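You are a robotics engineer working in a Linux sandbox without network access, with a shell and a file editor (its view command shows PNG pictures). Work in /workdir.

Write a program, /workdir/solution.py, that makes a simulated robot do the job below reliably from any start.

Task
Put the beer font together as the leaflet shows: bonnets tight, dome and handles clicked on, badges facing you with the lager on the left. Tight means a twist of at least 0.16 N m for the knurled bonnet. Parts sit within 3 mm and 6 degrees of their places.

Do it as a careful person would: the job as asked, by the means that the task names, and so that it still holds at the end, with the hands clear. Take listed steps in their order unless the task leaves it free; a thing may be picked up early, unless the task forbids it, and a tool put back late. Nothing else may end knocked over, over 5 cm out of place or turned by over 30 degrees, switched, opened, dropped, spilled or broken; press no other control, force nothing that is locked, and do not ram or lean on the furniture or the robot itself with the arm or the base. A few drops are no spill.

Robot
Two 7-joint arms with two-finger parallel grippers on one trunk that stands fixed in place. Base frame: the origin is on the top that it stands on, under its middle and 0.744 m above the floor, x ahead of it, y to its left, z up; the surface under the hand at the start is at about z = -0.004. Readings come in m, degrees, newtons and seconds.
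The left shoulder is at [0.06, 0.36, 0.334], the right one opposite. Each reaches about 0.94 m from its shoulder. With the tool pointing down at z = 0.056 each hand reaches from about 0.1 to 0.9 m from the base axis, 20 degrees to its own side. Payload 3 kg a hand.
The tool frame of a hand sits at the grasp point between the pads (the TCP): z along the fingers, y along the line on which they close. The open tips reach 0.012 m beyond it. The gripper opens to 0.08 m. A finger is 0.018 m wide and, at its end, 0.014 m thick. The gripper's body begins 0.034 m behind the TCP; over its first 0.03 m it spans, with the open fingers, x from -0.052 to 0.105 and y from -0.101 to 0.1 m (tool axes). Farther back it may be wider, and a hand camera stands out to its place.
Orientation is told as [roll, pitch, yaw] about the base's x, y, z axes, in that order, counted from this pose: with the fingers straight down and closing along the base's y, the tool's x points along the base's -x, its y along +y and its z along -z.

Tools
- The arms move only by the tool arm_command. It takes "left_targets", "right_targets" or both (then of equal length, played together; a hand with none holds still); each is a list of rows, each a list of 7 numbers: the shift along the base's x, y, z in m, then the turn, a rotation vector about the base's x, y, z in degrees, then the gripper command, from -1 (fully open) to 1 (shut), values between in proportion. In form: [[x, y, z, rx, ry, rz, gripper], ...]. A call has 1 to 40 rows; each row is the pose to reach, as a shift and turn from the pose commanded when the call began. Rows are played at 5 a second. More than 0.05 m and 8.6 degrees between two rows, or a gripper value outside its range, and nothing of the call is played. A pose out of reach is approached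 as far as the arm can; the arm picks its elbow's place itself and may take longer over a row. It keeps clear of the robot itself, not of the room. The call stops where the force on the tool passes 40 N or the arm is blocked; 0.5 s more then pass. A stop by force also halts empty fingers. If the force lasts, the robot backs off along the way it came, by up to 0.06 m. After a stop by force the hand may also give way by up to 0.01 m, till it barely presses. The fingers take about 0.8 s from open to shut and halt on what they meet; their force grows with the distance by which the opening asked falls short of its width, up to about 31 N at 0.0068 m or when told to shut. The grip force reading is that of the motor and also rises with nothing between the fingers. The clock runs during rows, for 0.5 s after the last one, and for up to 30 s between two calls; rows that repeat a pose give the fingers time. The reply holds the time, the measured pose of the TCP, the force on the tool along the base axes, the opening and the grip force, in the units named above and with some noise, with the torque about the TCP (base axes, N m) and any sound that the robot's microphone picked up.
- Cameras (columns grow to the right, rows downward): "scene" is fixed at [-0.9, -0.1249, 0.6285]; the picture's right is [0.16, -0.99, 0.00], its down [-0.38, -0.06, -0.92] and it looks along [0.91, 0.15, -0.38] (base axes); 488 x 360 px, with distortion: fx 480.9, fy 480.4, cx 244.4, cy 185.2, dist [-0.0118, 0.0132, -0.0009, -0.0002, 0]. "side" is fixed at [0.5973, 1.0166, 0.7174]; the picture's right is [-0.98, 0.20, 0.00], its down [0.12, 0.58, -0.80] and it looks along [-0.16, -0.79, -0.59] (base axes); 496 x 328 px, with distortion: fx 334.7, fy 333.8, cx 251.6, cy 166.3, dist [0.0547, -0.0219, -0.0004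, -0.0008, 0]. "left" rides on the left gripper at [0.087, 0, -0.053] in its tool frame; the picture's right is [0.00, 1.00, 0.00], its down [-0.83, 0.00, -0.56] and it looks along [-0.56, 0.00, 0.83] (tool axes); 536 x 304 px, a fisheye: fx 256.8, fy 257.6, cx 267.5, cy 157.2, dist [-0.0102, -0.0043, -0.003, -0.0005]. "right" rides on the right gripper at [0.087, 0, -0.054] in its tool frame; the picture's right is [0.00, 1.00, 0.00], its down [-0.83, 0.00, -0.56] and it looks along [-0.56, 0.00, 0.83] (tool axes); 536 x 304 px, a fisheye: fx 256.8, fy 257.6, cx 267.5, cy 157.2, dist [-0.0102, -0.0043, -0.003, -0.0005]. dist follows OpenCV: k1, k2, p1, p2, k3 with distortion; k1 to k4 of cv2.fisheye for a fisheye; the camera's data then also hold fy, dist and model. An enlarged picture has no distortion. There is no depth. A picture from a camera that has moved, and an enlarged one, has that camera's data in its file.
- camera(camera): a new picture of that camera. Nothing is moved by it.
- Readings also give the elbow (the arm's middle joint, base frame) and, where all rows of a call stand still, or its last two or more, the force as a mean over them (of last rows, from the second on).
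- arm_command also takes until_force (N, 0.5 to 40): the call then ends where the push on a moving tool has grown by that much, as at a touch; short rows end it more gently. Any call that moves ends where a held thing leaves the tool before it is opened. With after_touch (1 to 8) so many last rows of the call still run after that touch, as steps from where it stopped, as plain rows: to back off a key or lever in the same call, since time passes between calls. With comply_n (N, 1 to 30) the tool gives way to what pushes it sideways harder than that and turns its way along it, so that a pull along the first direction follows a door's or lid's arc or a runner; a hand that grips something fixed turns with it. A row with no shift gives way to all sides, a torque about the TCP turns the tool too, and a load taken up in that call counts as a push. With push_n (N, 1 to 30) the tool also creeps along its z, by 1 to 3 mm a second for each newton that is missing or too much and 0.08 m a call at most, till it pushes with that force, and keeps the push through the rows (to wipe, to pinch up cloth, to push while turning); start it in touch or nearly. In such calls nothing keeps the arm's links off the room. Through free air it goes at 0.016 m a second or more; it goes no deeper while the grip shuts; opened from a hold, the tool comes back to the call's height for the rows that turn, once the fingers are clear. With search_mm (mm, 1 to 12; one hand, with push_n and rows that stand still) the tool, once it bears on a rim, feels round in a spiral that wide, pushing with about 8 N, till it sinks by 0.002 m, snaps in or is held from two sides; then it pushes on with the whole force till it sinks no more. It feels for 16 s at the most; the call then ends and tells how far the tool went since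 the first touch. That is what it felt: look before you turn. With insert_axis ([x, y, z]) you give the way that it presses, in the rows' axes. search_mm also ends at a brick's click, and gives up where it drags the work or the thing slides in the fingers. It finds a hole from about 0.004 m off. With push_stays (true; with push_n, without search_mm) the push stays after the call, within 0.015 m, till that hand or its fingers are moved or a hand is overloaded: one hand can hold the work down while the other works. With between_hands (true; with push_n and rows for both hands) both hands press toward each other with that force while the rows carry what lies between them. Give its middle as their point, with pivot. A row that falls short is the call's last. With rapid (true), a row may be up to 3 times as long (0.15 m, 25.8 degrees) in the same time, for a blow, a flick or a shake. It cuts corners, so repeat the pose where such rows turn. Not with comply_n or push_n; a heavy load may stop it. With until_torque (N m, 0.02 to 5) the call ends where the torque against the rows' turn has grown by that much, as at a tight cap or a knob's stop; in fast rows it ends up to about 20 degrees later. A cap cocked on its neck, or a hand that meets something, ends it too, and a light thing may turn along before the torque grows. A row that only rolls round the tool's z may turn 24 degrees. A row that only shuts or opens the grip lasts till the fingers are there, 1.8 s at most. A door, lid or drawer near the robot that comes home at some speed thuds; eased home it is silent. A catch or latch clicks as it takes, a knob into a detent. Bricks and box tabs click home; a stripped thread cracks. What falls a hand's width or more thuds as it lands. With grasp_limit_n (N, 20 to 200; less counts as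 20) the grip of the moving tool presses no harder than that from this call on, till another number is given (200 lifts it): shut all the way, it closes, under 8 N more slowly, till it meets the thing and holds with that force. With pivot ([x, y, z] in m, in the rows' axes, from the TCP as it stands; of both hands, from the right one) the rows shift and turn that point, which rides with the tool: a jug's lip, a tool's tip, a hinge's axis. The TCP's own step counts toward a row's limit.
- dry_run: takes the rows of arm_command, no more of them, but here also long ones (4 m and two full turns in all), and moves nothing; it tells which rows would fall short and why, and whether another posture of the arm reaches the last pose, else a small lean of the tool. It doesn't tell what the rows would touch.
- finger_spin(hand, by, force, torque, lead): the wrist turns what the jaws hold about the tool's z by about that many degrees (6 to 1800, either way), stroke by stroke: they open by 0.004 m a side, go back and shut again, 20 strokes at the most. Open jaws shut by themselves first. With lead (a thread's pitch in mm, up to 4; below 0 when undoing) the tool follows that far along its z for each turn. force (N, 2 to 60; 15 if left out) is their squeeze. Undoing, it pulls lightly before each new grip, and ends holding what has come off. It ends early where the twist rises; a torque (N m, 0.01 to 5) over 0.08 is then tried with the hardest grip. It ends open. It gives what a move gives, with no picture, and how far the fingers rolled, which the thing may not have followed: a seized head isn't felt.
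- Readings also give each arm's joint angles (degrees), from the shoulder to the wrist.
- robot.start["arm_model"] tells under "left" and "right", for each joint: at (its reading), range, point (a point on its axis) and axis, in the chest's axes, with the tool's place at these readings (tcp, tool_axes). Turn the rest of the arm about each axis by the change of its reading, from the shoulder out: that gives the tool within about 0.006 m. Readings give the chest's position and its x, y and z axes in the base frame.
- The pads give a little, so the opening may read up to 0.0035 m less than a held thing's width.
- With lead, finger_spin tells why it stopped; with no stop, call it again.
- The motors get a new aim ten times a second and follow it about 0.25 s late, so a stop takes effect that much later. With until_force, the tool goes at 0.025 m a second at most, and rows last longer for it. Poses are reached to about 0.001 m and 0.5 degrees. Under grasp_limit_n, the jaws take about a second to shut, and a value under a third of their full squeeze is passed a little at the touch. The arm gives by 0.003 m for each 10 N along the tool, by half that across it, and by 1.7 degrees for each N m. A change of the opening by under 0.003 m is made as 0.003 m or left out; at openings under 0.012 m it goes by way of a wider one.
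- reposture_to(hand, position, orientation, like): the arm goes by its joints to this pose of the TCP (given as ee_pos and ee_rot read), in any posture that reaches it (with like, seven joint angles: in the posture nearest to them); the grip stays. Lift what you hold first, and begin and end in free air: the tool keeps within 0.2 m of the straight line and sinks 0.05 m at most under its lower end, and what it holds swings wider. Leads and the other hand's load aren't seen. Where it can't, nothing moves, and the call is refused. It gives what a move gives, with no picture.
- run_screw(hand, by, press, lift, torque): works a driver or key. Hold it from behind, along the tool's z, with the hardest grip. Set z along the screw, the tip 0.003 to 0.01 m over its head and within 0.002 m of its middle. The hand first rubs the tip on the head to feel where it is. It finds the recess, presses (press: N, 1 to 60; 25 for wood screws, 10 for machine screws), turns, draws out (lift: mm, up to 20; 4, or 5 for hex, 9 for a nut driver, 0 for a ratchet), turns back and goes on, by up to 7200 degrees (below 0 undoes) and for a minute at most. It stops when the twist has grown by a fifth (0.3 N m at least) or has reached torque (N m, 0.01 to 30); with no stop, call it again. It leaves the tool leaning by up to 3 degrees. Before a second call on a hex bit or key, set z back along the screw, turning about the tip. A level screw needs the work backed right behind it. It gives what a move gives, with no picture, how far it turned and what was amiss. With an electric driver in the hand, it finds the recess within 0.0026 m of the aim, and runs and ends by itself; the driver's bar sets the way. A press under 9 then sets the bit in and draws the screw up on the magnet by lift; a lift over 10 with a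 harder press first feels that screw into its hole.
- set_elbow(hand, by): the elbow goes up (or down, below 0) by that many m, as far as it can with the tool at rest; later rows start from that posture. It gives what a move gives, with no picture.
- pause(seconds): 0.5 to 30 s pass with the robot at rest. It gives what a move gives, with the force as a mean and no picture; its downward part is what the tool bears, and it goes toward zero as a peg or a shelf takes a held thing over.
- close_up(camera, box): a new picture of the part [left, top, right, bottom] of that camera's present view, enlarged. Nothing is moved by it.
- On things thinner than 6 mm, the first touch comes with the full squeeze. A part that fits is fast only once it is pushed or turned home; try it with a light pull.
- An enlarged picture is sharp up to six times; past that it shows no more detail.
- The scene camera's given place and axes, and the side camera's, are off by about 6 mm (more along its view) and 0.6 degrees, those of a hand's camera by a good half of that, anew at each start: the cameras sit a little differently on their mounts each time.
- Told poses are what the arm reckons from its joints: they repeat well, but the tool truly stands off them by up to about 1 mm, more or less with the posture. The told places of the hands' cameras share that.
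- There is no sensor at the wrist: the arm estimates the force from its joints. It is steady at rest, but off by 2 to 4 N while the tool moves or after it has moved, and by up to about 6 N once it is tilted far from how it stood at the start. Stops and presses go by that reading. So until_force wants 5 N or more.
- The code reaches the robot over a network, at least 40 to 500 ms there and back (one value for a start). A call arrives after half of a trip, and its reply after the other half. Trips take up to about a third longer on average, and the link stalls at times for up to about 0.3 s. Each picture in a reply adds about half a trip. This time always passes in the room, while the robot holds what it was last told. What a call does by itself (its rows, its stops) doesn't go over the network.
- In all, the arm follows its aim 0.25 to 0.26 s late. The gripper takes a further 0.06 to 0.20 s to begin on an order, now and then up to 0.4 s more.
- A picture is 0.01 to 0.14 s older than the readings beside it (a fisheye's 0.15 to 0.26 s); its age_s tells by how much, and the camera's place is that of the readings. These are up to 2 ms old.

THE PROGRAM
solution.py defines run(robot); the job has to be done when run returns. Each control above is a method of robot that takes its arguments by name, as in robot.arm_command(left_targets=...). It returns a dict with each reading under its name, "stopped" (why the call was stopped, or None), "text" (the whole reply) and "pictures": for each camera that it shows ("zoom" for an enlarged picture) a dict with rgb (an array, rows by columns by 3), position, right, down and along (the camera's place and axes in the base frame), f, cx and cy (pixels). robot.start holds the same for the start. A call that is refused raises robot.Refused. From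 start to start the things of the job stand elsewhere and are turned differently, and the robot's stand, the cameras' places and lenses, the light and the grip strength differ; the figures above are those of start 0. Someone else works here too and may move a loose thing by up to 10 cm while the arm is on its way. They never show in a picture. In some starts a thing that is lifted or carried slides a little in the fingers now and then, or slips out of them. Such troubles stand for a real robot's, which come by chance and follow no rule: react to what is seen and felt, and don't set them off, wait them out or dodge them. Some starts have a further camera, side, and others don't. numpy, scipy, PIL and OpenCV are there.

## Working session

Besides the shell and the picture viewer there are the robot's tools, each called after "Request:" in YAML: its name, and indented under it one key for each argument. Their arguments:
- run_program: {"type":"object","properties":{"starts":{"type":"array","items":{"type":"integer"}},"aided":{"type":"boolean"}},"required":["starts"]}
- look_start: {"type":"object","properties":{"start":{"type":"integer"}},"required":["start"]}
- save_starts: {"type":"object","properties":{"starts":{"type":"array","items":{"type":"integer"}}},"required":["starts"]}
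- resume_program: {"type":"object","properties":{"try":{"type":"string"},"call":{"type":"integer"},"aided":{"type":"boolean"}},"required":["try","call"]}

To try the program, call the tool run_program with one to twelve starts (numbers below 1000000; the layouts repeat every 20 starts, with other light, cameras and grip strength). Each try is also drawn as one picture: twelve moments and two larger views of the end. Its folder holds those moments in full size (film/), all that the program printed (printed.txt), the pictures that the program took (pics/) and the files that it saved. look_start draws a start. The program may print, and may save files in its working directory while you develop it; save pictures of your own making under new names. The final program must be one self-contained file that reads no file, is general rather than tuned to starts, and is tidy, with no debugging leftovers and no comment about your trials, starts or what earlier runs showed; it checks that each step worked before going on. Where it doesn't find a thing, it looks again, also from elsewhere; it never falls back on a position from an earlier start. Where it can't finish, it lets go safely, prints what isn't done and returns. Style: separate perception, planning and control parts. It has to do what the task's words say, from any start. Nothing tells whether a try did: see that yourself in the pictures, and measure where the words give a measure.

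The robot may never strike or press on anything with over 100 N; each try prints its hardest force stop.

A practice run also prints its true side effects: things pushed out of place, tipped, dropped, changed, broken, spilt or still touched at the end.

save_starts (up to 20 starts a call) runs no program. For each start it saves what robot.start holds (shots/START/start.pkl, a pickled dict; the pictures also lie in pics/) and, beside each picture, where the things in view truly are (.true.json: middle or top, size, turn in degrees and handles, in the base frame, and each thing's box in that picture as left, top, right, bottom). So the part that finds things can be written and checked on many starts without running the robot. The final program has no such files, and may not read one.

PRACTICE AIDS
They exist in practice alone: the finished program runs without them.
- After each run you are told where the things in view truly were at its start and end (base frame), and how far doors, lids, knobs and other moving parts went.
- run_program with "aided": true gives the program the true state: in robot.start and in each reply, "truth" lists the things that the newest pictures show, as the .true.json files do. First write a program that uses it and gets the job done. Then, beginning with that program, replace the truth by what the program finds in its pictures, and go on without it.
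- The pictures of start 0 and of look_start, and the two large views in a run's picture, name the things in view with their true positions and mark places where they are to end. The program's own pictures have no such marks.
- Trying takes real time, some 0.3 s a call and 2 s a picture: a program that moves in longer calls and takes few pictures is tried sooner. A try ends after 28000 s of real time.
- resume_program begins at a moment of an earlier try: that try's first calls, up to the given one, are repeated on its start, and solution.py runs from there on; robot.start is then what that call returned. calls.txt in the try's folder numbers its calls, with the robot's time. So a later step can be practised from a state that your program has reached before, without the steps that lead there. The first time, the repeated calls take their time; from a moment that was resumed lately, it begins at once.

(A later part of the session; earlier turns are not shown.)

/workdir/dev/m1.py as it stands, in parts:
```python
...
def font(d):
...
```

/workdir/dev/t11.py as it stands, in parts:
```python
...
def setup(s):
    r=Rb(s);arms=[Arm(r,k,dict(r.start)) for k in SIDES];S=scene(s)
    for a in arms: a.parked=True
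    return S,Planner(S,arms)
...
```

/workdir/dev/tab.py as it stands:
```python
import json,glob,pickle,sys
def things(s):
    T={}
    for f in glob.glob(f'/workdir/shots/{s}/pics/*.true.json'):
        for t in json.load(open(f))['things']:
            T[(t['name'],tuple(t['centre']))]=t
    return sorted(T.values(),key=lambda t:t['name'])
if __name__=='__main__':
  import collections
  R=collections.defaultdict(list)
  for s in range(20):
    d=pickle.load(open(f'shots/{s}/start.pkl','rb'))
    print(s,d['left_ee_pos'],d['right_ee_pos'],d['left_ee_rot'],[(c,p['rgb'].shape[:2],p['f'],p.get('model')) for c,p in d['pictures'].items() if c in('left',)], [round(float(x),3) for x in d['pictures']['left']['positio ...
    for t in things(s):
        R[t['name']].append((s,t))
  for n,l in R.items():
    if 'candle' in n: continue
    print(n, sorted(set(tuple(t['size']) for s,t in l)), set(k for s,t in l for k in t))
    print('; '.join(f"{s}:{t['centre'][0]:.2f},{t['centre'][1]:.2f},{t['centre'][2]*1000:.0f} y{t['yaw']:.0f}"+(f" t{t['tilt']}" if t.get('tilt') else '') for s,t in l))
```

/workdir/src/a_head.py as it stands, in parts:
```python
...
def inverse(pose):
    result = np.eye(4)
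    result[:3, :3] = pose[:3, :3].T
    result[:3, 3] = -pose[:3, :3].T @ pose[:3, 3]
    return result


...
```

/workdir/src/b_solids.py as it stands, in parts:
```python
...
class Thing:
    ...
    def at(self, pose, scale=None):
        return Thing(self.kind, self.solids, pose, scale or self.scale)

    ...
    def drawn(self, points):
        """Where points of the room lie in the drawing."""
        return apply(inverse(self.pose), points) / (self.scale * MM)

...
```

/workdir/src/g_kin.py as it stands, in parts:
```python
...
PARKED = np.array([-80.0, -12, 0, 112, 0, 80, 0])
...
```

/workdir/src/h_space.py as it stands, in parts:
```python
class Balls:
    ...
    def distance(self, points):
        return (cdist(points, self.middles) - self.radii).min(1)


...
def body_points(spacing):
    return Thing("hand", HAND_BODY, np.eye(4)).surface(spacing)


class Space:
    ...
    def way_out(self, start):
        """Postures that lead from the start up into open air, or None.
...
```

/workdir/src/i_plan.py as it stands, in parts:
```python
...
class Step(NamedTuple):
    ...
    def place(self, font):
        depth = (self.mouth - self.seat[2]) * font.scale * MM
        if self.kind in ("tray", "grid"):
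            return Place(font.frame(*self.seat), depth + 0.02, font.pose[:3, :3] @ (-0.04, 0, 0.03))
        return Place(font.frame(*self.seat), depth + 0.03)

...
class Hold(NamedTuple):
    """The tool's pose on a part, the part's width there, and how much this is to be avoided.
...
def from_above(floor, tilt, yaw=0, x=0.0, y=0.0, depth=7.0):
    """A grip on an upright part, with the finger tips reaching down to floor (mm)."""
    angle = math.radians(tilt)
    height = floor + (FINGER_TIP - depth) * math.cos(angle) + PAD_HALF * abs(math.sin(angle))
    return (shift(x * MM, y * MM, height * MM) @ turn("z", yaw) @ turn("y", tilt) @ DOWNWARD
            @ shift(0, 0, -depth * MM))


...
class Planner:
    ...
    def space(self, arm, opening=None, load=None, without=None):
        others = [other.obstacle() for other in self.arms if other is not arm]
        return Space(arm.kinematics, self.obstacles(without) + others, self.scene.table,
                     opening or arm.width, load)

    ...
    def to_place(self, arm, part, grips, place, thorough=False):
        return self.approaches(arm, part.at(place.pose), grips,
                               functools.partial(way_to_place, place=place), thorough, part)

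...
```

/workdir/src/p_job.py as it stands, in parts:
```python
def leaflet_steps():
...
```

```bash
cd /workdir/dev; cat > t36.py <<'E'
from t11 import *
np.set_printoptions(suppress=True,precision=0,linewidth=150)
PARKED[0]=int(sys.argv[1])
for s in map(int,sys.argv[2:]):
    S,P=setup(s);step=leaflet_steps()[0];print(s,S.font.origin*1e3,S.font.scale)
    part=[t for t in S.loose if t.kind=='tray'][0];z=part.scale
    L=[(t,o,w) for t in (0,8,-8,15,-15) for o in (-28,-15,0,15,28) for w in (0,180)]
    H=[Hold(from_above(6*z,t,w,o,85.4*z),.0093) for t,o,w in L]
    L+=['long+','long-'];H+=[Hold(from_above(8.5*z,0,w,43.7*z),.0027) for w in (90,-90)]
    for arm in P.arms:
        for l,h,a in zip(L,H,P.to_place(arm,part,H,step.place(S.font),True)):
            if a.cost<4:
                own=part.at(inverse(h.grip)).distance(body_points(.005)).min()*1e3
                t=time.time();w=a.cost<2.5 and P.space(arm,.003,part.at(inverse(h.grip)),part).way_out(a.posture)
                print(' ',arm.side,l,round(a.cost,1),a.posture,S.font.drawn(a.poses[2,:3,3]),w and len(w),'%.0fs'%(time.time()-t),flush=True)
E
(python t36.py -125 7 0 > /tmp/o & python t36.py -80 7 0; wait; cat /tmp/o)
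```

```text
7 [266.  68.  -2.] 1.0491818950651022
0 [338. 101.  -4.] 1.0061727294211704
  left (-8, -28, 0) 2.8 [   4.    4.  -12.  168. -116.   -9.   60.] [-134.   85.   25.] False 0s
  left (-8, 28, 180) 3.6 [  96.   11.  -19.  162.  140.   -1. -111.] [-134.  -85.   25.] False 0s
  left (-15, -28, 0) 2.9 [ -50.   19.   47.  160. -144.    3.   89.] [-135.   85.   26.] False 0s
  left (-15, -15, 0) 3.3 [ -56.   22.   51.  161. -132.    6.   73.] [-122.   85.   26.] False 0s
  right (-8, 28, 180) 3.1 [122.  37. -41. 126.  31.  35. 108.] [-134.  -85.   25.] False 0s
  right long+ 3.1 [ 113.   45.  -40.  111.   45.   41. -176.] [-149.   -0.   27.] False 0s
  right long- 3.2 [113.  45. -41. 111.  45.  41.   4.] [-149.   -0.   27.] False 0s
7 [266.  68.  -2.] 1.0491818950651022
0 [338. 101.  -4.] 1.0061727294211704
  left (-8, -28, 0) 2.8 [   4.    4.  -12.  168. -116.   -9.   60.] [-134.   85.   25.] False 0s
  left (-8, 28, 180) 3.6 [  96.   11.  -19.  162.  140.   -1. -111.] [-134.  -85.   25.] False 0s
  left (-15, -28, 0) 2.9 [ -50.   19.   47.  160. -144.    3.   89.] [-135.   85.   26.] False 0s
  left (-15, -15, 0) 3.3 [ -56.   22.   51.  161. -132.    6.   73.] [-122.   85.   26.] False 0s
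  right (-8, -28, 0) 3.1 [ 96.  51. -31.  92.  23.  48. 107.] [-134.   85.   25.] False 0s
  right (-8, 28, 180) 3.1 [122.  37. -41. 126.  31.  35. 108.] [-134.  -85.   25.] False 0s
  right (-15, -15, 0) 3.9 [ 97.  53. -33.  91.  17.  52. 111.] [-122.   85.   26.] False 0s
  right long+ 3.1 [ 112.   45.  -40.  111.   44.   41. -175.] [-149.   -0.   27.] False 0s
  right long- 3.2 [112.  44. -39. 111.  43.  40.   5.] [-149.   -0.   27.] False 0s
```

```bash
cd /workdir && ls && wc -l src/* && cat src/a_head.py src/c_parts.py
```

```text
dev
pics
runs
shots
solution.py
src
start0
v
    99 src/a_head.py
   217 src/b_solids.py
   176 src/c_parts.py
   166 src/d_view.py
   153 src/e_fit.py
   317 src/f_find.py
   105 src/g_kin.py
   248 src/h_space.py
   463 src/i_plan.py
   251 src/m_control.py
    95 src/n_scout.py
   252 src/o_fitter.py
   111 src/p_job.py
  2653 total
"""Assembles the beer font in the order of its leaflet.

The file has five parts: geometry, shapes, perception, planning and control, then the job.
Lengths are in metres and angles in degrees, but for the shapes, which are drawn in millimetres.
"""
import contextlib
import copy
import functools
import itertools
import math
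from typing import NamedTuple

import cv2
import numpy as np
from scipy.linalg import block_diag
from scipy.sparse.csgraph import dijkstra
from scipy.spatial.distance import cdist
from scipy.spatial.transform import Rotation

MM = 0.001
UP = np.array([0.0, 0.0, 1.0])
DOWNWARD = np.diag([-1.0, 1, -1, 1])


# ======================================================================================
# Geometry
# ======================================================================================

def shift(x, y=None, z=None):
    """A pure translation, as a 4 x 4 pose."""
    pose = np.eye(4)
    pose[:3, 3] = x if y is None else (x, y, z)
    return pose


def turn(axis, degrees):
    """A pure rotation about a named or given axis, as a 4 x 4 pose."""
    if isinstance(axis, str):
        axis = np.eye(3)["xyz".index(axis)]
    pose = np.eye(4)
    pose[:3, :3] = cv2.Rodrigues(unit(np.asarray(axis, float)) * math.radians(degrees))[0]
    return pose


def inverse(pose):
    result = np.eye(4)
    result[:3, :3] = pose[:3, :3].T
    result[:3, 3] = -pose[:3, :3].T @ pose[:3, 3]
    return result


def apply(pose, points):
    return np.asarray(points, float) @ pose[:3, :3].T + pose[:3, 3]


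def length(vectors):
    return np.linalg.norm(vectors, axis=-1)


def unit(vectors):
    return vectors / np.maximum(length(vectors), 1e-12)[..., None]


def nudged(pose, step):
    """The pose shifted by step[:3] and turned about its own origin by step[3:6] (radians)."""
    result = pose.copy()
    result[:3, :3] = cv2.Rodrigues(np.array(step[3:6], float))[0] @ pose[:3, :3]
    result[:3, 3] += step[:3]
    return result


def difference(start, end):
    """The step for which nudged(start, step) is end."""
    spin = Rotation.from_matrix(end[:3, :3] @ start[:3, :3].T).as_rotvec()
    return np.concatenate([end[:3, 3] - start[:3, 3], spin])


def angle_between(a, b):
    return math.degrees(math.acos(np.clip(unit(a) @ unit(b), -1, 1)))


def heading(vector):
    return math.degrees(math.atan2(vector[1], vector[0]))


def wrapped(degrees):
    return (degrees + 180) % 360 - 180


def lattice(*axes):
    """Every combination of the given values, one to a row."""
    return np.stack(np.meshgrid(*axes, indexing="ij"), -1).reshape(-1, len(axes)).astype(float)


def span(reach, step):
    """Evenly spaced values from -reach to reach, zero among them."""
    count = int(round(reach / step))
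    return np.arange(-count, count + 1) * step


# The font stands on the origin of its drawing. Its taps point along -x, and +y is on the left.
SIDES = {"left": 1, "right": -1}
PLATE_TOP, RACK_TOP, COLUMN_TOP, SLOT_TOP, TAP_TOP = 6.2, 9.5, 234.0, 222.0, 211.7
TRAY_X, TAP_X, TAP_Y = -105.0, -75.0, 62.0


def walls(x, y, thickness, height, pose=None):
    """Four walls whose outer faces lie so far from their middle."""
    return [Block(xs, ys, (1, height), pose=pose, outlined=False) for side in (1, -1)
            for xs, ys in (((side * (x - thickness), side * x), (-y, y)),
                           ((-x, x), (side * (y - thickness), side * y)))]


def tap_shape(pose=None):
    return Lathe([(5.5, 138), (8.4, 180), (14, 180), (14, 201.4), (12, 201.4), (12, TAP_TOP)],
                 [(12, TAP_TOP), (9.9, TAP_TOP), (14, 201.4)], pose)


def font_shape():
    solids = [Block((-165, 45), (-110, 110), (0.3, 4.5)),
              Block((-162, 42), (-107, 107), (4.5, PLATE_TOP), outlined=False),
              *walls(49, 94, 3, 11, shift(TRAY_X, 0, 0)),
              Lathe([(36, 5), (36, 10), (25, 18), (25, COLUMN_TOP)],
                    [(25, COLUMN_TOP), (21.9, COLUMN_TOP)]),
              Lathe([(17, -100), (19, -98), (19, 98), (17, 100)],
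                    pose=shift(0, 0, 190) @ turn("x", 90))]
    for side in SIDES.values():
        solids += [Block((-7.6, 7.6), (side * 32.4, side * 91.6), (205, SLOT_TOP)),
                   tap_shape(shift(TAP_X, side * TAP_Y, 0)),
                   Lathe([(8, TAP_X), (8, 0)], pose=shift(0, side * TAP_Y, 190) @ turn("y", 90))]
        solids += [Lathe([(3.5, 5), (3.5, 6.4)], [(3.5, 6.4)], shift(x, side * 95, 0), False)
                   for x in (-35, 30)]
    return solids


def rack_shape():
    solids = [Block((-60, 60), (-115, 115), (0, RACK_TOP), rim=True)]
    solids += [Block((-42, -28), (y - 29, y + 29), (RACK_TOP, 22), outlined=False)
               for y in (-50, 50)]
    solids += [Lathe([(r, RACK_TOP), (r, 17)], [(r, 17), (r - 3.7, 17)], shift(35, y, 0))
               for r, y in ((15.8, 85), (15.8, 30), (13.2, -30), (13.2, -85))]
    return solids


def leaflet_shape():
    return [Block((0, 185), (-202, 202), (0, 1)),
            Block((0, 2), (-202, 202), (0, 290), pose=turn("y", 27)),
            Block((132, 185), (-190, 190), (1, 250), outlined=False)]


def tray_shape():
    corners = np.array([(45.3, 90.5), (-45.3, 90.5), (-45.3, -90.5), (45.3, -90.5)])
    rims = [[(*a, z), (*b, z)] for a, b in zip(corners, np.roll(corners, 1, 0)) for z in (0, 22.7)]
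    ledges = [[(-42, y, 16), (42, y, 16)] for y in (-81.1, 81.1)]
    return [Block((-45, 45), (-90, 90), (0, 2), outlined=False), *walls(45, 90, 2.7, 22.5),
            Lines(rims + ledges)]


def grid_shape():
    slots = [[(-32, y, 3.5), (32, y, 3.5)] for y in np.outer((1, -1), 16.1 + 9.53 * np.arange(7)).flat]
    return [Block((-41, 41), (-86, 86), (0, 3.5)), Lathe([(8, 3.5), (8, 19.6)], [(8, 19.6)]),
            Lines(slots)]


def seal_shape(width=15.4):
    """A seal, which fingers can squeeze to a smaller width along y."""
    return [Lathe([(7.7, 0), (7.7, 9)], [(7.7, 9), (3.8, 9)], np.diag([1, width / 15.4, 1, 1]))]


class Kind:
    """What is known of a kind of thing.

    Its colour is a range each of redness, yellowness and brightness, and shows at the probes.
    It is sought in steps of grain. Each rest is a way to lie on a level top, with the turn about
    the vertical after which it looks the same; the usual rests come first. With hollow, the middle
    of its top shows dark.
    """

    def __init__(self, solids, colour, probes, grain, rests, usual=1, hollow=False):
        self.solids, self.colour, self.probes = solids, colour, np.array(probes, float)
        self.grain, self.rests, self.usual, self.hollow = grain * MM, rests, usual, hollow


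def upright(period=0):
    return np.eye(4), period


def lying(radius, middle, tilt=90):
    return shift(0, 0, radius) @ turn("y", tilt) @ shift(0, 0, -middle), 180


def upturned(height, period=0):
    return shift(0, 0, height) @ turn("y", 180), period


BLACK = ((-0.25, 0.33), (-0.3, 0.38), (0, 0.55))
HOLE = ((-0.5, 1.0), (-0.5, 1.0), (0, 0.42))
PAPER = ((-0.1, 0.1), (-0.1, 0.1), (0.6, 9))
WHITE = ((-0.15, 0.19), (-0.15, 0.21), (0.68, 9))
STEEL = ((-0.2, 0.17), (-0.2, 0.3), (0.4, 9))
RED = ((0.58, 9), (-0.7, 9), (0.3, 9))
COPPER = ((0.32, 1.3), (0, 9), (0.4, 9))
YELLOW = ((0, 0.75), (0.55, 9), (0.7, 9))
GREEN = ((-9, -0.03), (0.1, 9), (0.25, 9))
BADGE = [Block((-4, 4), (-25.9, 25.9), (0, 57.8), rim=True)]

# Things are sought in this order, so that the plainer ones keep their places from the others.
KINDS = {
    "plate": Kind([Block((-105, 105), (-110, 110), (0.3, 4.5))], BLACK,
                  lattice((0, -80, 80), (0, -80, 80), [5]), 8, [upright(90)]),
    "grid": Kind(grid_shape(), BLACK, lattice((0, -36, 36), (0, -80, 80), [3]), 6, [upright(180)]),
    "tray": Kind(tray_shape(), STEEL, lattice((0, -25, 25), (0, -65, 65), [8]), 6, [upright(180)]),
    "dome": Kind([Lathe([(20.5, 0), (20.5, 8.3), (26, 8.3), (26, 19.2), (20, 23), (11, 26.5),
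                         (0, 28)], [(26, 19.2)])], COPPER,
                 lattice((0, -12, 12), (0, -12, 12), [20]), 3, [upright(), lying(26, 14), upturned(28)]),
    "lager badge": Kind(BADGE, YELLOW, lattice([0], (0, -20, 20), (50, 25)), 3,
                        [upright(180), lying(4, 29)]),
    "cider badge": Kind(BADGE, GREEN, lattice([0], (0, -20, 20), (50, 25)), 3,
                        [upright(180), lying(4, 29)]),
    "seal": Kind(seal_shape(), RED, lattice((4, -4), (4, -4), [9]), 1.6,
                 [upright(), lying(7.7, 4.5)]),
    "bonnet": Kind([Lathe([(17, 0), (17, 14.7)], [(17, 14.7), (6.8, 14.7)])], STEEL,
                   lattice((-8.5, 8.5), (-8.5, 8.5), [13]), 2.2,
                   [upright(), lying(17, 7.4), upturned(14.7)], hollow=True),
    "piston": Kind([Lathe([(8, 0), (8, 15), (6, 15), (6, 48), (5.3, 50)], [(5.3, 50), (8, 15)])],
                   WHITE, lattice([0], [0], (25, 5, 14, 36, 46)), 2.6,
                   [upright(), lying(7.4, 25, 93.5), upturned(50)], 2),
    "handle": Kind([Lathe([(10.45, 0), (10.45, 18), (12.7, 65.4), (7.8, 71.8)], [(7.8, 71.8)])],
                   BLACK, lattice([0], [0], (36, 6, 20, 52, 65)), 2.8,
                   [upright(), lying(12.4, 36, 87), upturned(72)], 2),
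}

# The hand is drawn in the tool frame.
HAND_BODY = [Block((-23, 23), (-101, 101), (-65, -34)), Block((-32, 32), (-101, 101), (-105, -65)),
             Block((-24, 24), (-90, 90), (-145, -105)), Block((-52, -23), (-18, 18), (-92, -50)),
             Block((32, 72), (-8, 8), (-112, -75)), Block((72, 112), (-16, 16), (-98, -64)),
             Block((72, 105), (-16, 16), (-64, -48))]
PAD_MIDDLE, PAD_HALF, PAD_GIVE = 3.2, 8.8, 2.4


def finger_shape(opening):
    half = opening / MM / 2
    return [Block((-x, x), (side * (half + inner), side * (half + outer)), zs)
            for side in (1, -1)
            for x, inner, outer, zs in ((PAD_HALF, 0, 14, (-5.6, 12)), (10, 6, 20, (-16, -5.6)),
                                        (10.5, 11, 27, (-34, -16)))]


def pad_edges(opening):
    """The edges of the finger pads that the hand's own camera sees."""
    ends = np.array([[(8.8, 9.1, -5), (8.8, 9.1, 8.5)], [(8.8, 0, -5.4), (8.8, 9, -5.4)],
                     [(8.8, 0, 9.9), (8.8, 8, 9.9)], [(-8, 8.1, -5.4), (8, 8.1, -5.4)],
                     [(-8.8, 0, -5.4), (-8.8, 7, -5.4)]]) + [0, opening / MM / 2, 0]
    return [Lines(ends), Lines(ends * [1, -1, 1])]


FEET = np.array([(60, 360, 0), (60, -360, 0)])


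def stand_shape():
    """The fixed parts of the robot, in the base frame: its mast and the feet of its arms."""
    solids = [Lathe([(58, -12), (58, 60), (45, 60), (45, 95)], pose=shift(-15, 0, 0)),
              Block((-140, 62), (-32, 32), (88, 120)),
              Lathe([(27, 0), (27, 900)], pose=shift(-24, 0, 100) @ turn("y", -11))]
    for foot in map(shift, FEET):
        solids += [Block((-150, 97), (-93, 93), (-12, 1), pose=foot),
                   Block((-155, -20), (-92, 92), (0, 75), pose=foot),
                   Lathe([(82, 0), (74, 50), (60, 140), (58, 215)], pose=foot)]
    return solids


def berth_shape():
    """The room around the feet of the arms that the robot keeps its hands out of."""
    return [Lathe([(97, -12), (97, 170), (80, 190), (80, 215)], pose=shift(foot)) for foot in FEET]
```

```bash
cd /workdir && cat src/i_plan.py
```

```text
class Place(NamedTuple):
    """A pose for a part, the height from which it is lowered, and the side that it comes from."""
    pose: np.ndarray
    height: float = 0.03
    away: np.ndarray = 0.04 * UP


class Step(NamedTuple):
    """One step of the leaflet: a part and its seat in the font's drawing.

    Above the height of mouth the part is in free air; below that of snag it has found its way in.
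    """
    title: str
    kind: str
    seat: tuple
    mouth: float
    snag: float

    def place(self, font):
        depth = (self.mouth - self.seat[2]) * font.scale * MM
        if self.kind in ("tray", "grid"):
            return Place(font.frame(*self.seat), depth + 0.02, font.pose[:3, :3] @ (-0.04, 0, 0.03))
        return Place(font.frame(*self.seat), depth + 0.03)

    def has_entered(self, font, part):
        """Whether a part has found its way into the seat."""
        foot = font.drawn(part.origin)
        return (length(foot[:2] - self.seat[:2]) < 4 and foot[2] < self.snag + 1
                and angle_between(part.axis, UP) < 20)

    def is_home(self, font, part):
        """Whether a part sits as it should.

        A seal need only be in, for the piston seats it. A piston may lean until its bonnet is on.
        """
        if self.kind == "seal":
            return self.has_entered(font, part)
        seated = part.at(font.frame(*self.seat))
        proud = 0.0035 if self.kind in ("tray", "grid") else 0.0022
        aside, lean = (0.0045, 9) if self.kind == "piston" else (0.003, 4)
        return (length((part.ball()[0] - seated.ball()[0])[:2]) < aside
                and (part.corners() - seated.corners())[:, 2].max() < proud
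                and angle_between(part.axis, UP) < lean)


class Hold(NamedTuple):
    """The tool's pose on a part, the part's width there, and how much this is to be avoided.

    With a skew, the tool comes askew by that much, and its pads turn the part as they close.
    """
    grip: np.ndarray
    width: float
    cost: float = 0.0
    skew: np.ndarray = np.eye(4)


class Approach(NamedTuple):
    """Tool poses that lead to a grasp or a place, the posture for the first, and the opening."""
    poses: np.ndarray = None
    posture: np.ndarray = None
    opening: float = 0.0
    cost: float = math.inf


class Plan(NamedTuple):
    """How to take a part. With a stopover, it is to be set down there, not on its seat."""
    part: Thing
    arm: "Arm"
    hold: Hold
    approach: Approach
    stopover: Place = None


FINGER_TIP, WIDEST = 12.0, 0.08
MAKESHIFT = 5.0  # holds that cost this much will do to move a part, but not to fit it


def from_above(floor, tilt, yaw=0, x=0.0, y=0.0, depth=7.0):
    """A grip on an upright part, with the finger tips reaching down to floor (mm)."""
    angle = math.radians(tilt)
    height = floor + (FINGER_TIP - depth) * math.cos(angle) + PAD_HALF * abs(math.sin(angle))
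    return (shift(x * MM, y * MM, height * MM) @ turn("z", yaw) @ turn("y", tilt) @ DOWNWARD
            @ shift(0, 0, -depth * MM))


def from_aside(height, bite, tilt):
    """A grip on a lying part, with the finger tips reaching bite (mm) past its axis."""
    angle = math.radians(tilt)
    back = max(PAD_HALF * (abs(math.sin(angle)) + abs(math.cos(angle))) - bite, 0)
    return (shift(math.copysign(back, tilt) * MM, 0, height * MM) @ turn("y", tilt) @ DOWNWARD
            @ shift(0, 0, -PAD_MIDDLE * MM))


def either_way(*values):
    return sorted({sign * value for value in values for sign in (1, -1)})


def slant(tilt):
    """How much a tilt is to be avoided. One below zero also flattens the camera's view."""
    return tilt if tilt > 0 else -2 * tilt


def tray_holds(size):
    for tilt, way in lattice((0, 15, -15, 30, 45), (90, -90)):
        yield Hold(from_above(8.5 * size, tilt, way, 43.7 * size), 2.7, slant(tilt) / 30)
        yield Hold(from_above(6 * size, tilt, way + 90, 0, 85.4 * size), 9.3,
                   1.2 + slant(tilt) / 40)


def grid_holds():
    for tilt, yaw in lattice((0, 10, -10, 18, -18, 28, 40, 50), range(0, 180, 15)):
        yield Hold(from_above(5.5, tilt, yaw), 16, slant(tilt) / 25)


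def badge_holds(size):
    tilts = (0, 15, -15, 30, -30, 45, 60)
    for tilt, yaw, along in lattice(tilts, (90, -90), either_way(0, 13)):
        yield Hold(from_above(58 * size - 20, tilt, yaw, 0, along), 8,
                   slant(tilt) / 50 + abs(along) / 20)
    for tilt, yaw in lattice(tilts, (0, 180)):
        yield Hold(from_above(58 * size - 13, tilt, yaw), 52, 1 + slant(tilt) / 50)


def rod_holds(size, top, reach, middle, bite, width):
    """Holds on a piston or a handle, which may stand or lie."""
    for tilt in (0, 15, -15, 30, -30, 45):
        yield Hold(from_above(top * size - reach, tilt), width, slant(tilt) / 25)
    for tilt, along in lattice(either_way(45, 60, 75, 90, 105), either_way(0, 0.15)):
        yield Hold(from_aside((middle + along * top) * size, bite * size, tilt), width,
                   2 + abs(abs(tilt) - 75) / 100 + 4 * abs(along))
    for tilt, skew, along in lattice(either_way(50, 70, 90, 110, 130), either_way(0, 20, 40),
                                     (0.3, 0.5, 0.75)):
        height, angle = along * top * size, math.radians(abs(skew))
        yield Hold(from_aside(height, 4.5, tilt),
                   (width + 3 + 2 * PAD_HALF * math.sin(angle)) / math.cos(angle),
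                   MAKESHIFT + abs(abs(tilt) - 90) / 60 + 2 * angle + abs(along - 0.5),
                   shift(0, 0, height * MM) @ turn("x", skew) @ shift(0, 0, -height * MM))
    for floor, yaw, aside in lattice((-4, -1, 1), (0, 180), either_way(0, 3, 6)):
        endwise = shift(0, 0, top * size * MM / 2) @ turn("x", 90) @ from_above(floor, 0, yaw, aside)
        yield Hold(endwise, top, MAKESHIFT + 2.5 + floor / 4 + abs(aside) / 10)


def ring_holds(size, floor, width):
    """Holds on a seal, a bonnet or the dome."""
    for tilt in (0, 10, -10, 20, -20, 30):
        yield Hold(from_above(floor * size, tilt), width, (abs(tilt) + slant(tilt)) / 16)
    for tilt in (-30, 40, 50, 60):
        yield Hold(from_above(floor * size - 2, tilt, depth=PAD_MIDDLE), width,
                   MAKESHIFT + abs(tilt) / 50)


def holds(part):
    """The ways to hold a part, but for those that its symmetry adds. The best come first."""
    size = part.scale
    drawn = {"tray": tray_holds(size), "grid": grid_holds(),
             "lager badge": badge_holds(size), "cider badge": badge_holds(size),
             "piston": rod_holds(size, 50, 15, 38, 4.8, 12),
             "handle": rod_holds(size, 72, 24, 44, 8, 24),
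             "seal": ring_holds(size, 3.5, 15.4), "bonnet": ring_holds(size, 5, 34),
             "dome": ring_holds(size, 9.5, 52)}[part.kind]
    return sorted((hold._replace(width=hold.width * size * MM) for hold in drawn),
                  key=lambda hold: hold.cost)


def present_hold(arm):
    return Hold(inverse(arm.load.pose), arm.width + 0.0015)


def on_level(part):
    """A part as it would rest on a bare top, over the origin."""
    return resting(part.kind, KINDS[part.kind].rests[int(is_lying(part))], part.scale)[0]


def tool_poses(part, hold):
    """The tool's poses for a hold, one for each turn that leaves the part as it is."""
    if is_round(part):
        step = 5 if is_lying(part) else 10
    else:
        step = 360 if part.kind.endswith("badge") else 180
    turns = np.array([turn("z", yaw) for yaw in range(0, 360, step)])
    return part.pose @ turns @ hold.skew @ hold.grip


def clears_table(part, hold):
    """Whether a hold leaves the hand above a bare top on which the part rests."""
    hand = np.vstack([finger_points(hold.width, 0.1), body_points(0.3)])
    return carried(tool_poses(part, hold), hand)[..., 2].min(1).max() > 0.001


def off_the_feet(part):
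    """A small shift that takes a part away from the foot of an arm, if it lies against one."""
    away = ((part.surface(0.005)[:, None] - FEET * MM) * [1, 1, 0]).reshape(-1, 3)
    nearest = away[length(away).argmin()]
    return unit(nearest) * np.clip(0.105 - length(nearest), 0, 0.012)


def way_to_grasp(grasp, part, aside, short):
    """Two poses to look from, the grasp, and two that lead out."""
    far, near, rise, back = (0.046, 0.03, 0.006, 0.03) if short else (0.086, 0.036, 0.035, 0.04)
    lifted = shift(aside + max(rise, 0.02 * part.kind.endswith("badge")) * UP) @ grasp
    return np.array([grasp @ shift(0, 0, -far), grasp @ shift(0, 0, -near), grasp, lifted,
                     lifted @ shift(0, 0, -back)])


def way_to_place(seated, place, short):
    """Two poses to look from, the one at the place, and two that lead out."""
    above, clear = shift(0, 0, place.height) @ seated, seated @ shift(0, 0, -0.035)
    away = shift(place.away * (0.2 if short else 1))
    aside = shift(0, 0.03 * (seated[2, 2] > -0.6), 0)  # a level hand's load hides the place
    return np.array([away @ above @ aside, above, seated, clear, away @ clear])


class Planner:
    """Chooses arms, holds and ways that keep clear of the scene."""

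    SPARE_OPENINGS = ((0.014, 0), (0.008, 0.5), (0.004, 1.5))

    def __init__(self, scene, arms):
        self.scene, self.arms = scene, arms
        self.failures = []
        self.berth = Thing("berth", berth_shape(), np.eye(4))

    def obstacles(self, without=None):
        return [*self.scene.things(without), self.berth]

    def space(self, arm, opening=None, load=None, without=None):
        others = [other.obstacle() for other in self.arms if other is not arm]
        return Space(arm.kinematics, self.obstacles(without) + others, self.scene.table,
                     opening or arm.width, load)

    def shun(self, arm, approach):
        """Makes approaches like one that has failed less welcome."""
        self.failures.append((arm, approach.poses[2]))

    def misgivings(self, arm, tools):
        return sum(2.5 * (length(tools[:, :3, 3] - pose[:3, 3]) < 0.03)
                   * np.exp(-((tools - pose)[:, :3, :3] ** 2).sum((1, 2)) / 0.3)
                   for failed, pose in self.failures if failed is arm)

    def approaches(self, arm, part, grips, way, thorough, without):
        """For each hold on a part, the easiest approach that follows the way."""
        best = [Approach()] * len(grips)
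        if not grips:
            return best
        tools = np.array([tool_poses(part, hold) for hold in grips])
        widths = np.array([hold.width for hold in grips])
        space = self.space(arm, without=without)
        owners, turns = np.nonzero((tools[..., 2, 2] < 0.3) & (np.abs(tools[..., 2, 1]) < 0.55))
        tools = tools[owners, turns]
        free = space.gap(carried(tools, body_points(0.03))) > 0.003
        tools, owners = tools[free], owners[free]
        for short, dislike in ((False, 0), (True, 1.2)):
            rows = np.flatnonzero([best[owner].cost > dislike + 1.5 for owner in owners])
            ways = np.reshape([way(tool, short=short) for tool in tools[rows]], (-1, 5, 4, 4))
            openings, costs = self.ease_of_hand(arm, space, ways, widths[owners[rows]], part)
            rows, ways, openings, costs = (values[np.isfinite(costs)]
                                           for values in (rows, ways, openings, costs))
            postures, strain = space.reach(ways, thorough)
            for owner, *approach in zip(owners[rows], ways, postures, openings,
                                        costs + strain + dislike):
                best[owner] = min(best[owner], Approach(*approach), key=lambda one: one.cost)
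        return best

    def ease_of_hand(self, arm, space, ways, widths, part):
        """For each way: the best opening, and a cost for little room and for a blocked view."""
        openings, costs = np.zeros(len(ways)), np.full(len(ways), np.inf)
        for width, (spare, dislike) in itertools.product(set(widths), self.SPARE_OPENINGS):
            rows = np.flatnonzero((widths == width) & (costs > dislike) & (width + spare <= WIDEST))
            found = dislike + space.tightness(ways[rows][:, (2, 1, 3)],
                                              finger_points(width + spare, 0.005), 0.0008, 0.002,
                                              table=False)
            openings[rows[found < costs[rows]]] = width + spare
            costs[rows] = np.minimum(costs[rows], found)
        rows = np.isfinite(costs)
        eyes = (ways[rows, 1] @ arm.camera.mount)[:, :3, 3]
        sight = np.linspace(eyes, part.ball()[0], 24, axis=1)[:, :-5]
        costs[rows] += (space.tightness(ways[rows], body_points(0.014), 0.003, 0.01)
                        + 1.5 * (space.gap(sight, table=False) < 0.002)
                        + self.misgivings(arm, ways[rows, 2]))
        return openings, costs

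    def to_grasp(self, arm, part, grips, thorough=False, pose=None):
        there = part if pose is None else part.at(pose)
        way = functools.partial(way_to_grasp, part=there, aside=off_the_feet(there))
        return self.approaches(arm, there, grips, way, thorough, part)

    def to_place(self, arm, part, grips, place, thorough=False):
        return self.approaches(arm, part.at(place.pose), grips,
                               functools.partial(way_to_place, place=place), thorough, part)

    def to_fit(self, parts, place, thorough):
        """The cost and plan of the easiest way to take one of the parts straight to a place."""
        lowest, plan = math.inf, None
        every = [hold for hold in holds(parts[0]) if hold.cost < MAKESHIFT]
        for first, last in ((0, 1), (1, 6), (6, 36), (36, None)):
            for arm, part in itertools.product(self.arms, parts):
                grips = [hold for hold in every[first:last] if hold.cost + 0.3 < lowest]
                pairs = [(hold, grasp) for hold, grasp
                         in zip(grips, self.to_grasp(arm, part, grips, thorough))
                         if hold.cost + grasp.cost < lowest]
                seats = self.to_place(arm, part, [hold for hold, _ in pairs], place, thorough)
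                for (hold, grasp), seat in zip(pairs, seats):
                    cost = hold.cost + grasp.cost + seat.cost + 0.4 * arm.parked
                    if cost < lowest:
                        lowest, plan = cost, Plan(part, arm, hold, grasp)
        return lowest, plan

    def to_regrasp(self, part):
        """The easiest plan to take hold of a part where it sits, from above if that can be."""
        every, plan = [hold for hold in holds(part) if hold.cost < MAKESHIFT], None
        for grips, thorough in ((every[:12], False), (every, True)):
            plans = [Plan(part, arm, hold, approach) for arm in self.arms
                     for hold, approach in zip(grips, self.to_grasp(arm, part, grips, thorough))]
            plan = min(plans, key=lambda plan: (3 * plan.hold.cost + plan.approach.cost
                                                + 0.4 * plan.arm.parked))
            if plan.approach.cost < math.inf:
                break
        return plan

    def free_spots(self, part, seat):
        """Poses in which the part might rest on the open table, the roomiest and nearest first."""
        scene, level, found, chosen = self.scene, on_level(part), [], []
        obstacles = [*self.obstacles(part), part.at(seat.pose)]
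        spots = scene.within(lattice(np.arange(0.1, 0.66, 0.03), span(0.54, 0.03), [scene.table]))
        for yaw in range(0, 360 if is_lying(level) else 1 if is_round(level) else 180, 30):
            turned = level.at(turn("z", yaw) @ level.pose)
            points = (spots[:, None] + turned.surface(0.03)).reshape(-1, 3)
            room = np.min([other.distance(points).reshape(len(spots), -1).min(1)
                           for other in obstacles], 0)
            costs = 0.02 / np.clip(room, 0.001, 0.08) + length(spots - part.origin)
            found += [(costs[index], shift(spots[index]) @ turned.pose)
                      for index in np.flatnonzero(room > 0.018)]
        for _, pose in sorted(found, key=lambda pair: pair[0]):
            if all(length(difference(pose, other) * np.repeat([1, 0.1], 3)) > 0.08
                   for other in chosen):
                chosen.append(pose)
                yield pose

    def best_holds(self, part, grips, find):
        """For each arm, its few best holds, each with its cost and approach."""
        return {arm: sorted(((hold.cost + approach.cost, hold, approach) for hold, approach
                             in zip(grips, find(arm, part, grips, thorough=True))
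                             if approach.cost < math.inf), key=lambda entry: entry[0])[:3]
                for arm in self.arms}

    def to_shift(self, part, seat):
        """The cost and plan of the easiest way to set a part down where it can be taken well."""
        grips = [hold for hold in holds(part) if clears_table(on_level(part), hold)]
        takes = self.best_holds(part, grips, self.to_grasp)
        if not any(takes.values()):
            return math.inf, None
        seats = self.best_holds(part, [hold for hold in grips if hold.cost < MAKESHIFT],
                                functools.partial(self.to_place, place=seat))
        lowest, plan, usable = math.inf, None, 0
        for pose in itertools.islice(self.free_spots(part, seat), 60):
            onward = math.inf
            for arm, entries in seats.items():
                grasps = self.to_grasp(arm, part, [hold for _, hold, _ in entries], pose=pose)
                onward = min([onward, *(e[0] + grasp.cost for e, grasp in zip(entries, grasps))])
            for arm, entries in takes.items():
                entries = [entry for entry in entries if entry[0] + onward < lowest]
                downs = self.to_place(arm, part, [Hold(*e[1][:2]) for e in entries], Place(pose))
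                for (cost, hold, grasp), down in zip(entries, downs):
                    if cost + down.cost + onward < lowest - 0.2:
                        lowest = cost + down.cost + onward
                        plan = Plan(part, arm, hold, grasp, Place(pose))
            usable += plan is not None
            if usable > 10:
                break
        return lowest + 1.5, plan

    def choose(self, parts, step):
        """The plan for the next move toward a step, or None."""
        seat = step.place(self.scene.font)
        cost, plan = self.to_fit(parts, seat, False)
        if cost > 4:
            cost, plan = self.to_fit(parts, seat, True)
        for part in parts:
            if cost > 5.5:
                cost, plan = min((cost, plan), self.to_shift(part, seat), key=lambda pair: pair[0])
        return plan

    def adjusted(self, plan, seen):
        """A plan's approach, moved to where its part is now seen; None if that won't do."""
        approach, tools = plan.approach, tool_poses(seen, plan.hold)
        steps = np.array([difference(approach.poses[2], tool) for tool in tools])
        changes = length(steps * np.repeat([1, 0.03], 3))
        ways = tools[:, None] @ inverse(approach.poses[2]) @ approach.poses
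        near = np.flatnonzero(changes < 0.02)
        space = self.space(plan.arm, without=seen)
        openings, costs = self.ease_of_hand(plan.arm, space, ways[near],
                                            np.full(len(near), plan.hold.width), seen)
        costs += 100 * changes[near] + space.follow(ways[near][:, 1:],
                                                    np.tile(plan.arm.posture, (len(near), 1)))[1]
        if np.isfinite(costs).any():
            return approach._replace(poses=ways[near[costs.argmin()]],
                                     opening=openings[costs.argmin()])
        return approach._replace(poses=ways[changes.argmin()]) if changes.min() < 0.003 else None

    def to_seat(self, arm, step):
        """The approach for an arm's load to its seat; if there is no room, to just above that."""
        place = step.place(self.scene.font)
        for rise in (0, 0.002, 0.005):
            approach = self.to_place(arm, arm.load, [present_hold(arm)],
                                     place._replace(pose=shift(rise * UP) @ place.pose), True)[0]
            if approach.cost < math.inf:
                break
        return approach

    def allows(self, arm, poses):
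        """Whether an arm, as it stands, can go through these poses with its hand's body clear."""
        space, way = self.space(arm), np.array([poses])
        return (space.tightness(way, body_points(0.014), 0.001, 0)
                + space.follow(way, arm.posture[None])[1])[0] < math.inf

    def to_set_down(self, arm, wanted, seat):
        """The place and approach for an arm's load: the wanted place, or else any that is free."""
        part = arm.load.at(wanted.pose)
        others = map(Place, itertools.islice(self.free_spots(part, seat), 60))
        for place in itertools.chain([wanted], others):
            approach = self.to_place(arm, part, [present_hold(arm)], place, place is wanted)[0]
            if approach.cost < math.inf:
                break
        return place, approach

    def to_view(self, arm, target, distance, direction=UP):
        """A posture from which the arm's camera sees a point from about that direction."""
        slants = [(0, 0), *lattice((15, 30, 45), range(0, 360, 45))]
        poses, dislikes = [], []
        for (slant, bearing), yaw, pitch in itertools.product(slants, range(0, 360, 30), (0, 25)):
            outward = (turn("z", bearing) @ turn("y", slant))[:3, 2]
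            pose = turn("z", yaw) @ turn("y", pitch) @ DOWNWARD
            camera = pose @ arm.camera.mount
            off_axis = angle_between(-outward, camera[:3, :3] @ (0, -0.15, 1))
            if off_axis < 14:
                poses.append(shift(target + distance * outward - camera[:3, 3]) @ pose)
                dislikes.append(angle_between(outward, direction) / 20 + off_axis / 40)
        space, poses = self.space(arm), np.array(poses)
        free = space.tool_gap(poses) > 0.02
        postures, costs = space.reach(poses[free, None])
        costs += np.array(dislikes)[free]
        return postures[costs.argmin()] if np.isfinite(costs).any() else None

    def to_survey(self, arm):
        """Postures from which the arm's camera overlooks its half of the table."""
        sign, poses = SIDES[arm.side], []
        for x, y, yaw in ((0.38, 0.48, 10), (0.5, 0.22, -15), (0.36, 0.04, -50), (0.17, 0.12, -65)):
            pose = turn("z", yaw * sign) @ turn("y", 25) @ DOWNWARD
            poses.append(shift((x, y * sign, 0.53) - (pose @ arm.camera.mount)[:3, 3]) @ pose)
        postures, costs = self.space(arm).reach(np.array(poses)[:, None])
        return postures[np.isfinite(costs)]


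class UnknownScene:
    """Stands in for the scene until it has been seen: nothing on the table is this tall."""

    table = 0.29

    @staticmethod
    def things(without=None):
        return [Thing("stand", stand_shape(), np.eye(4))]
```

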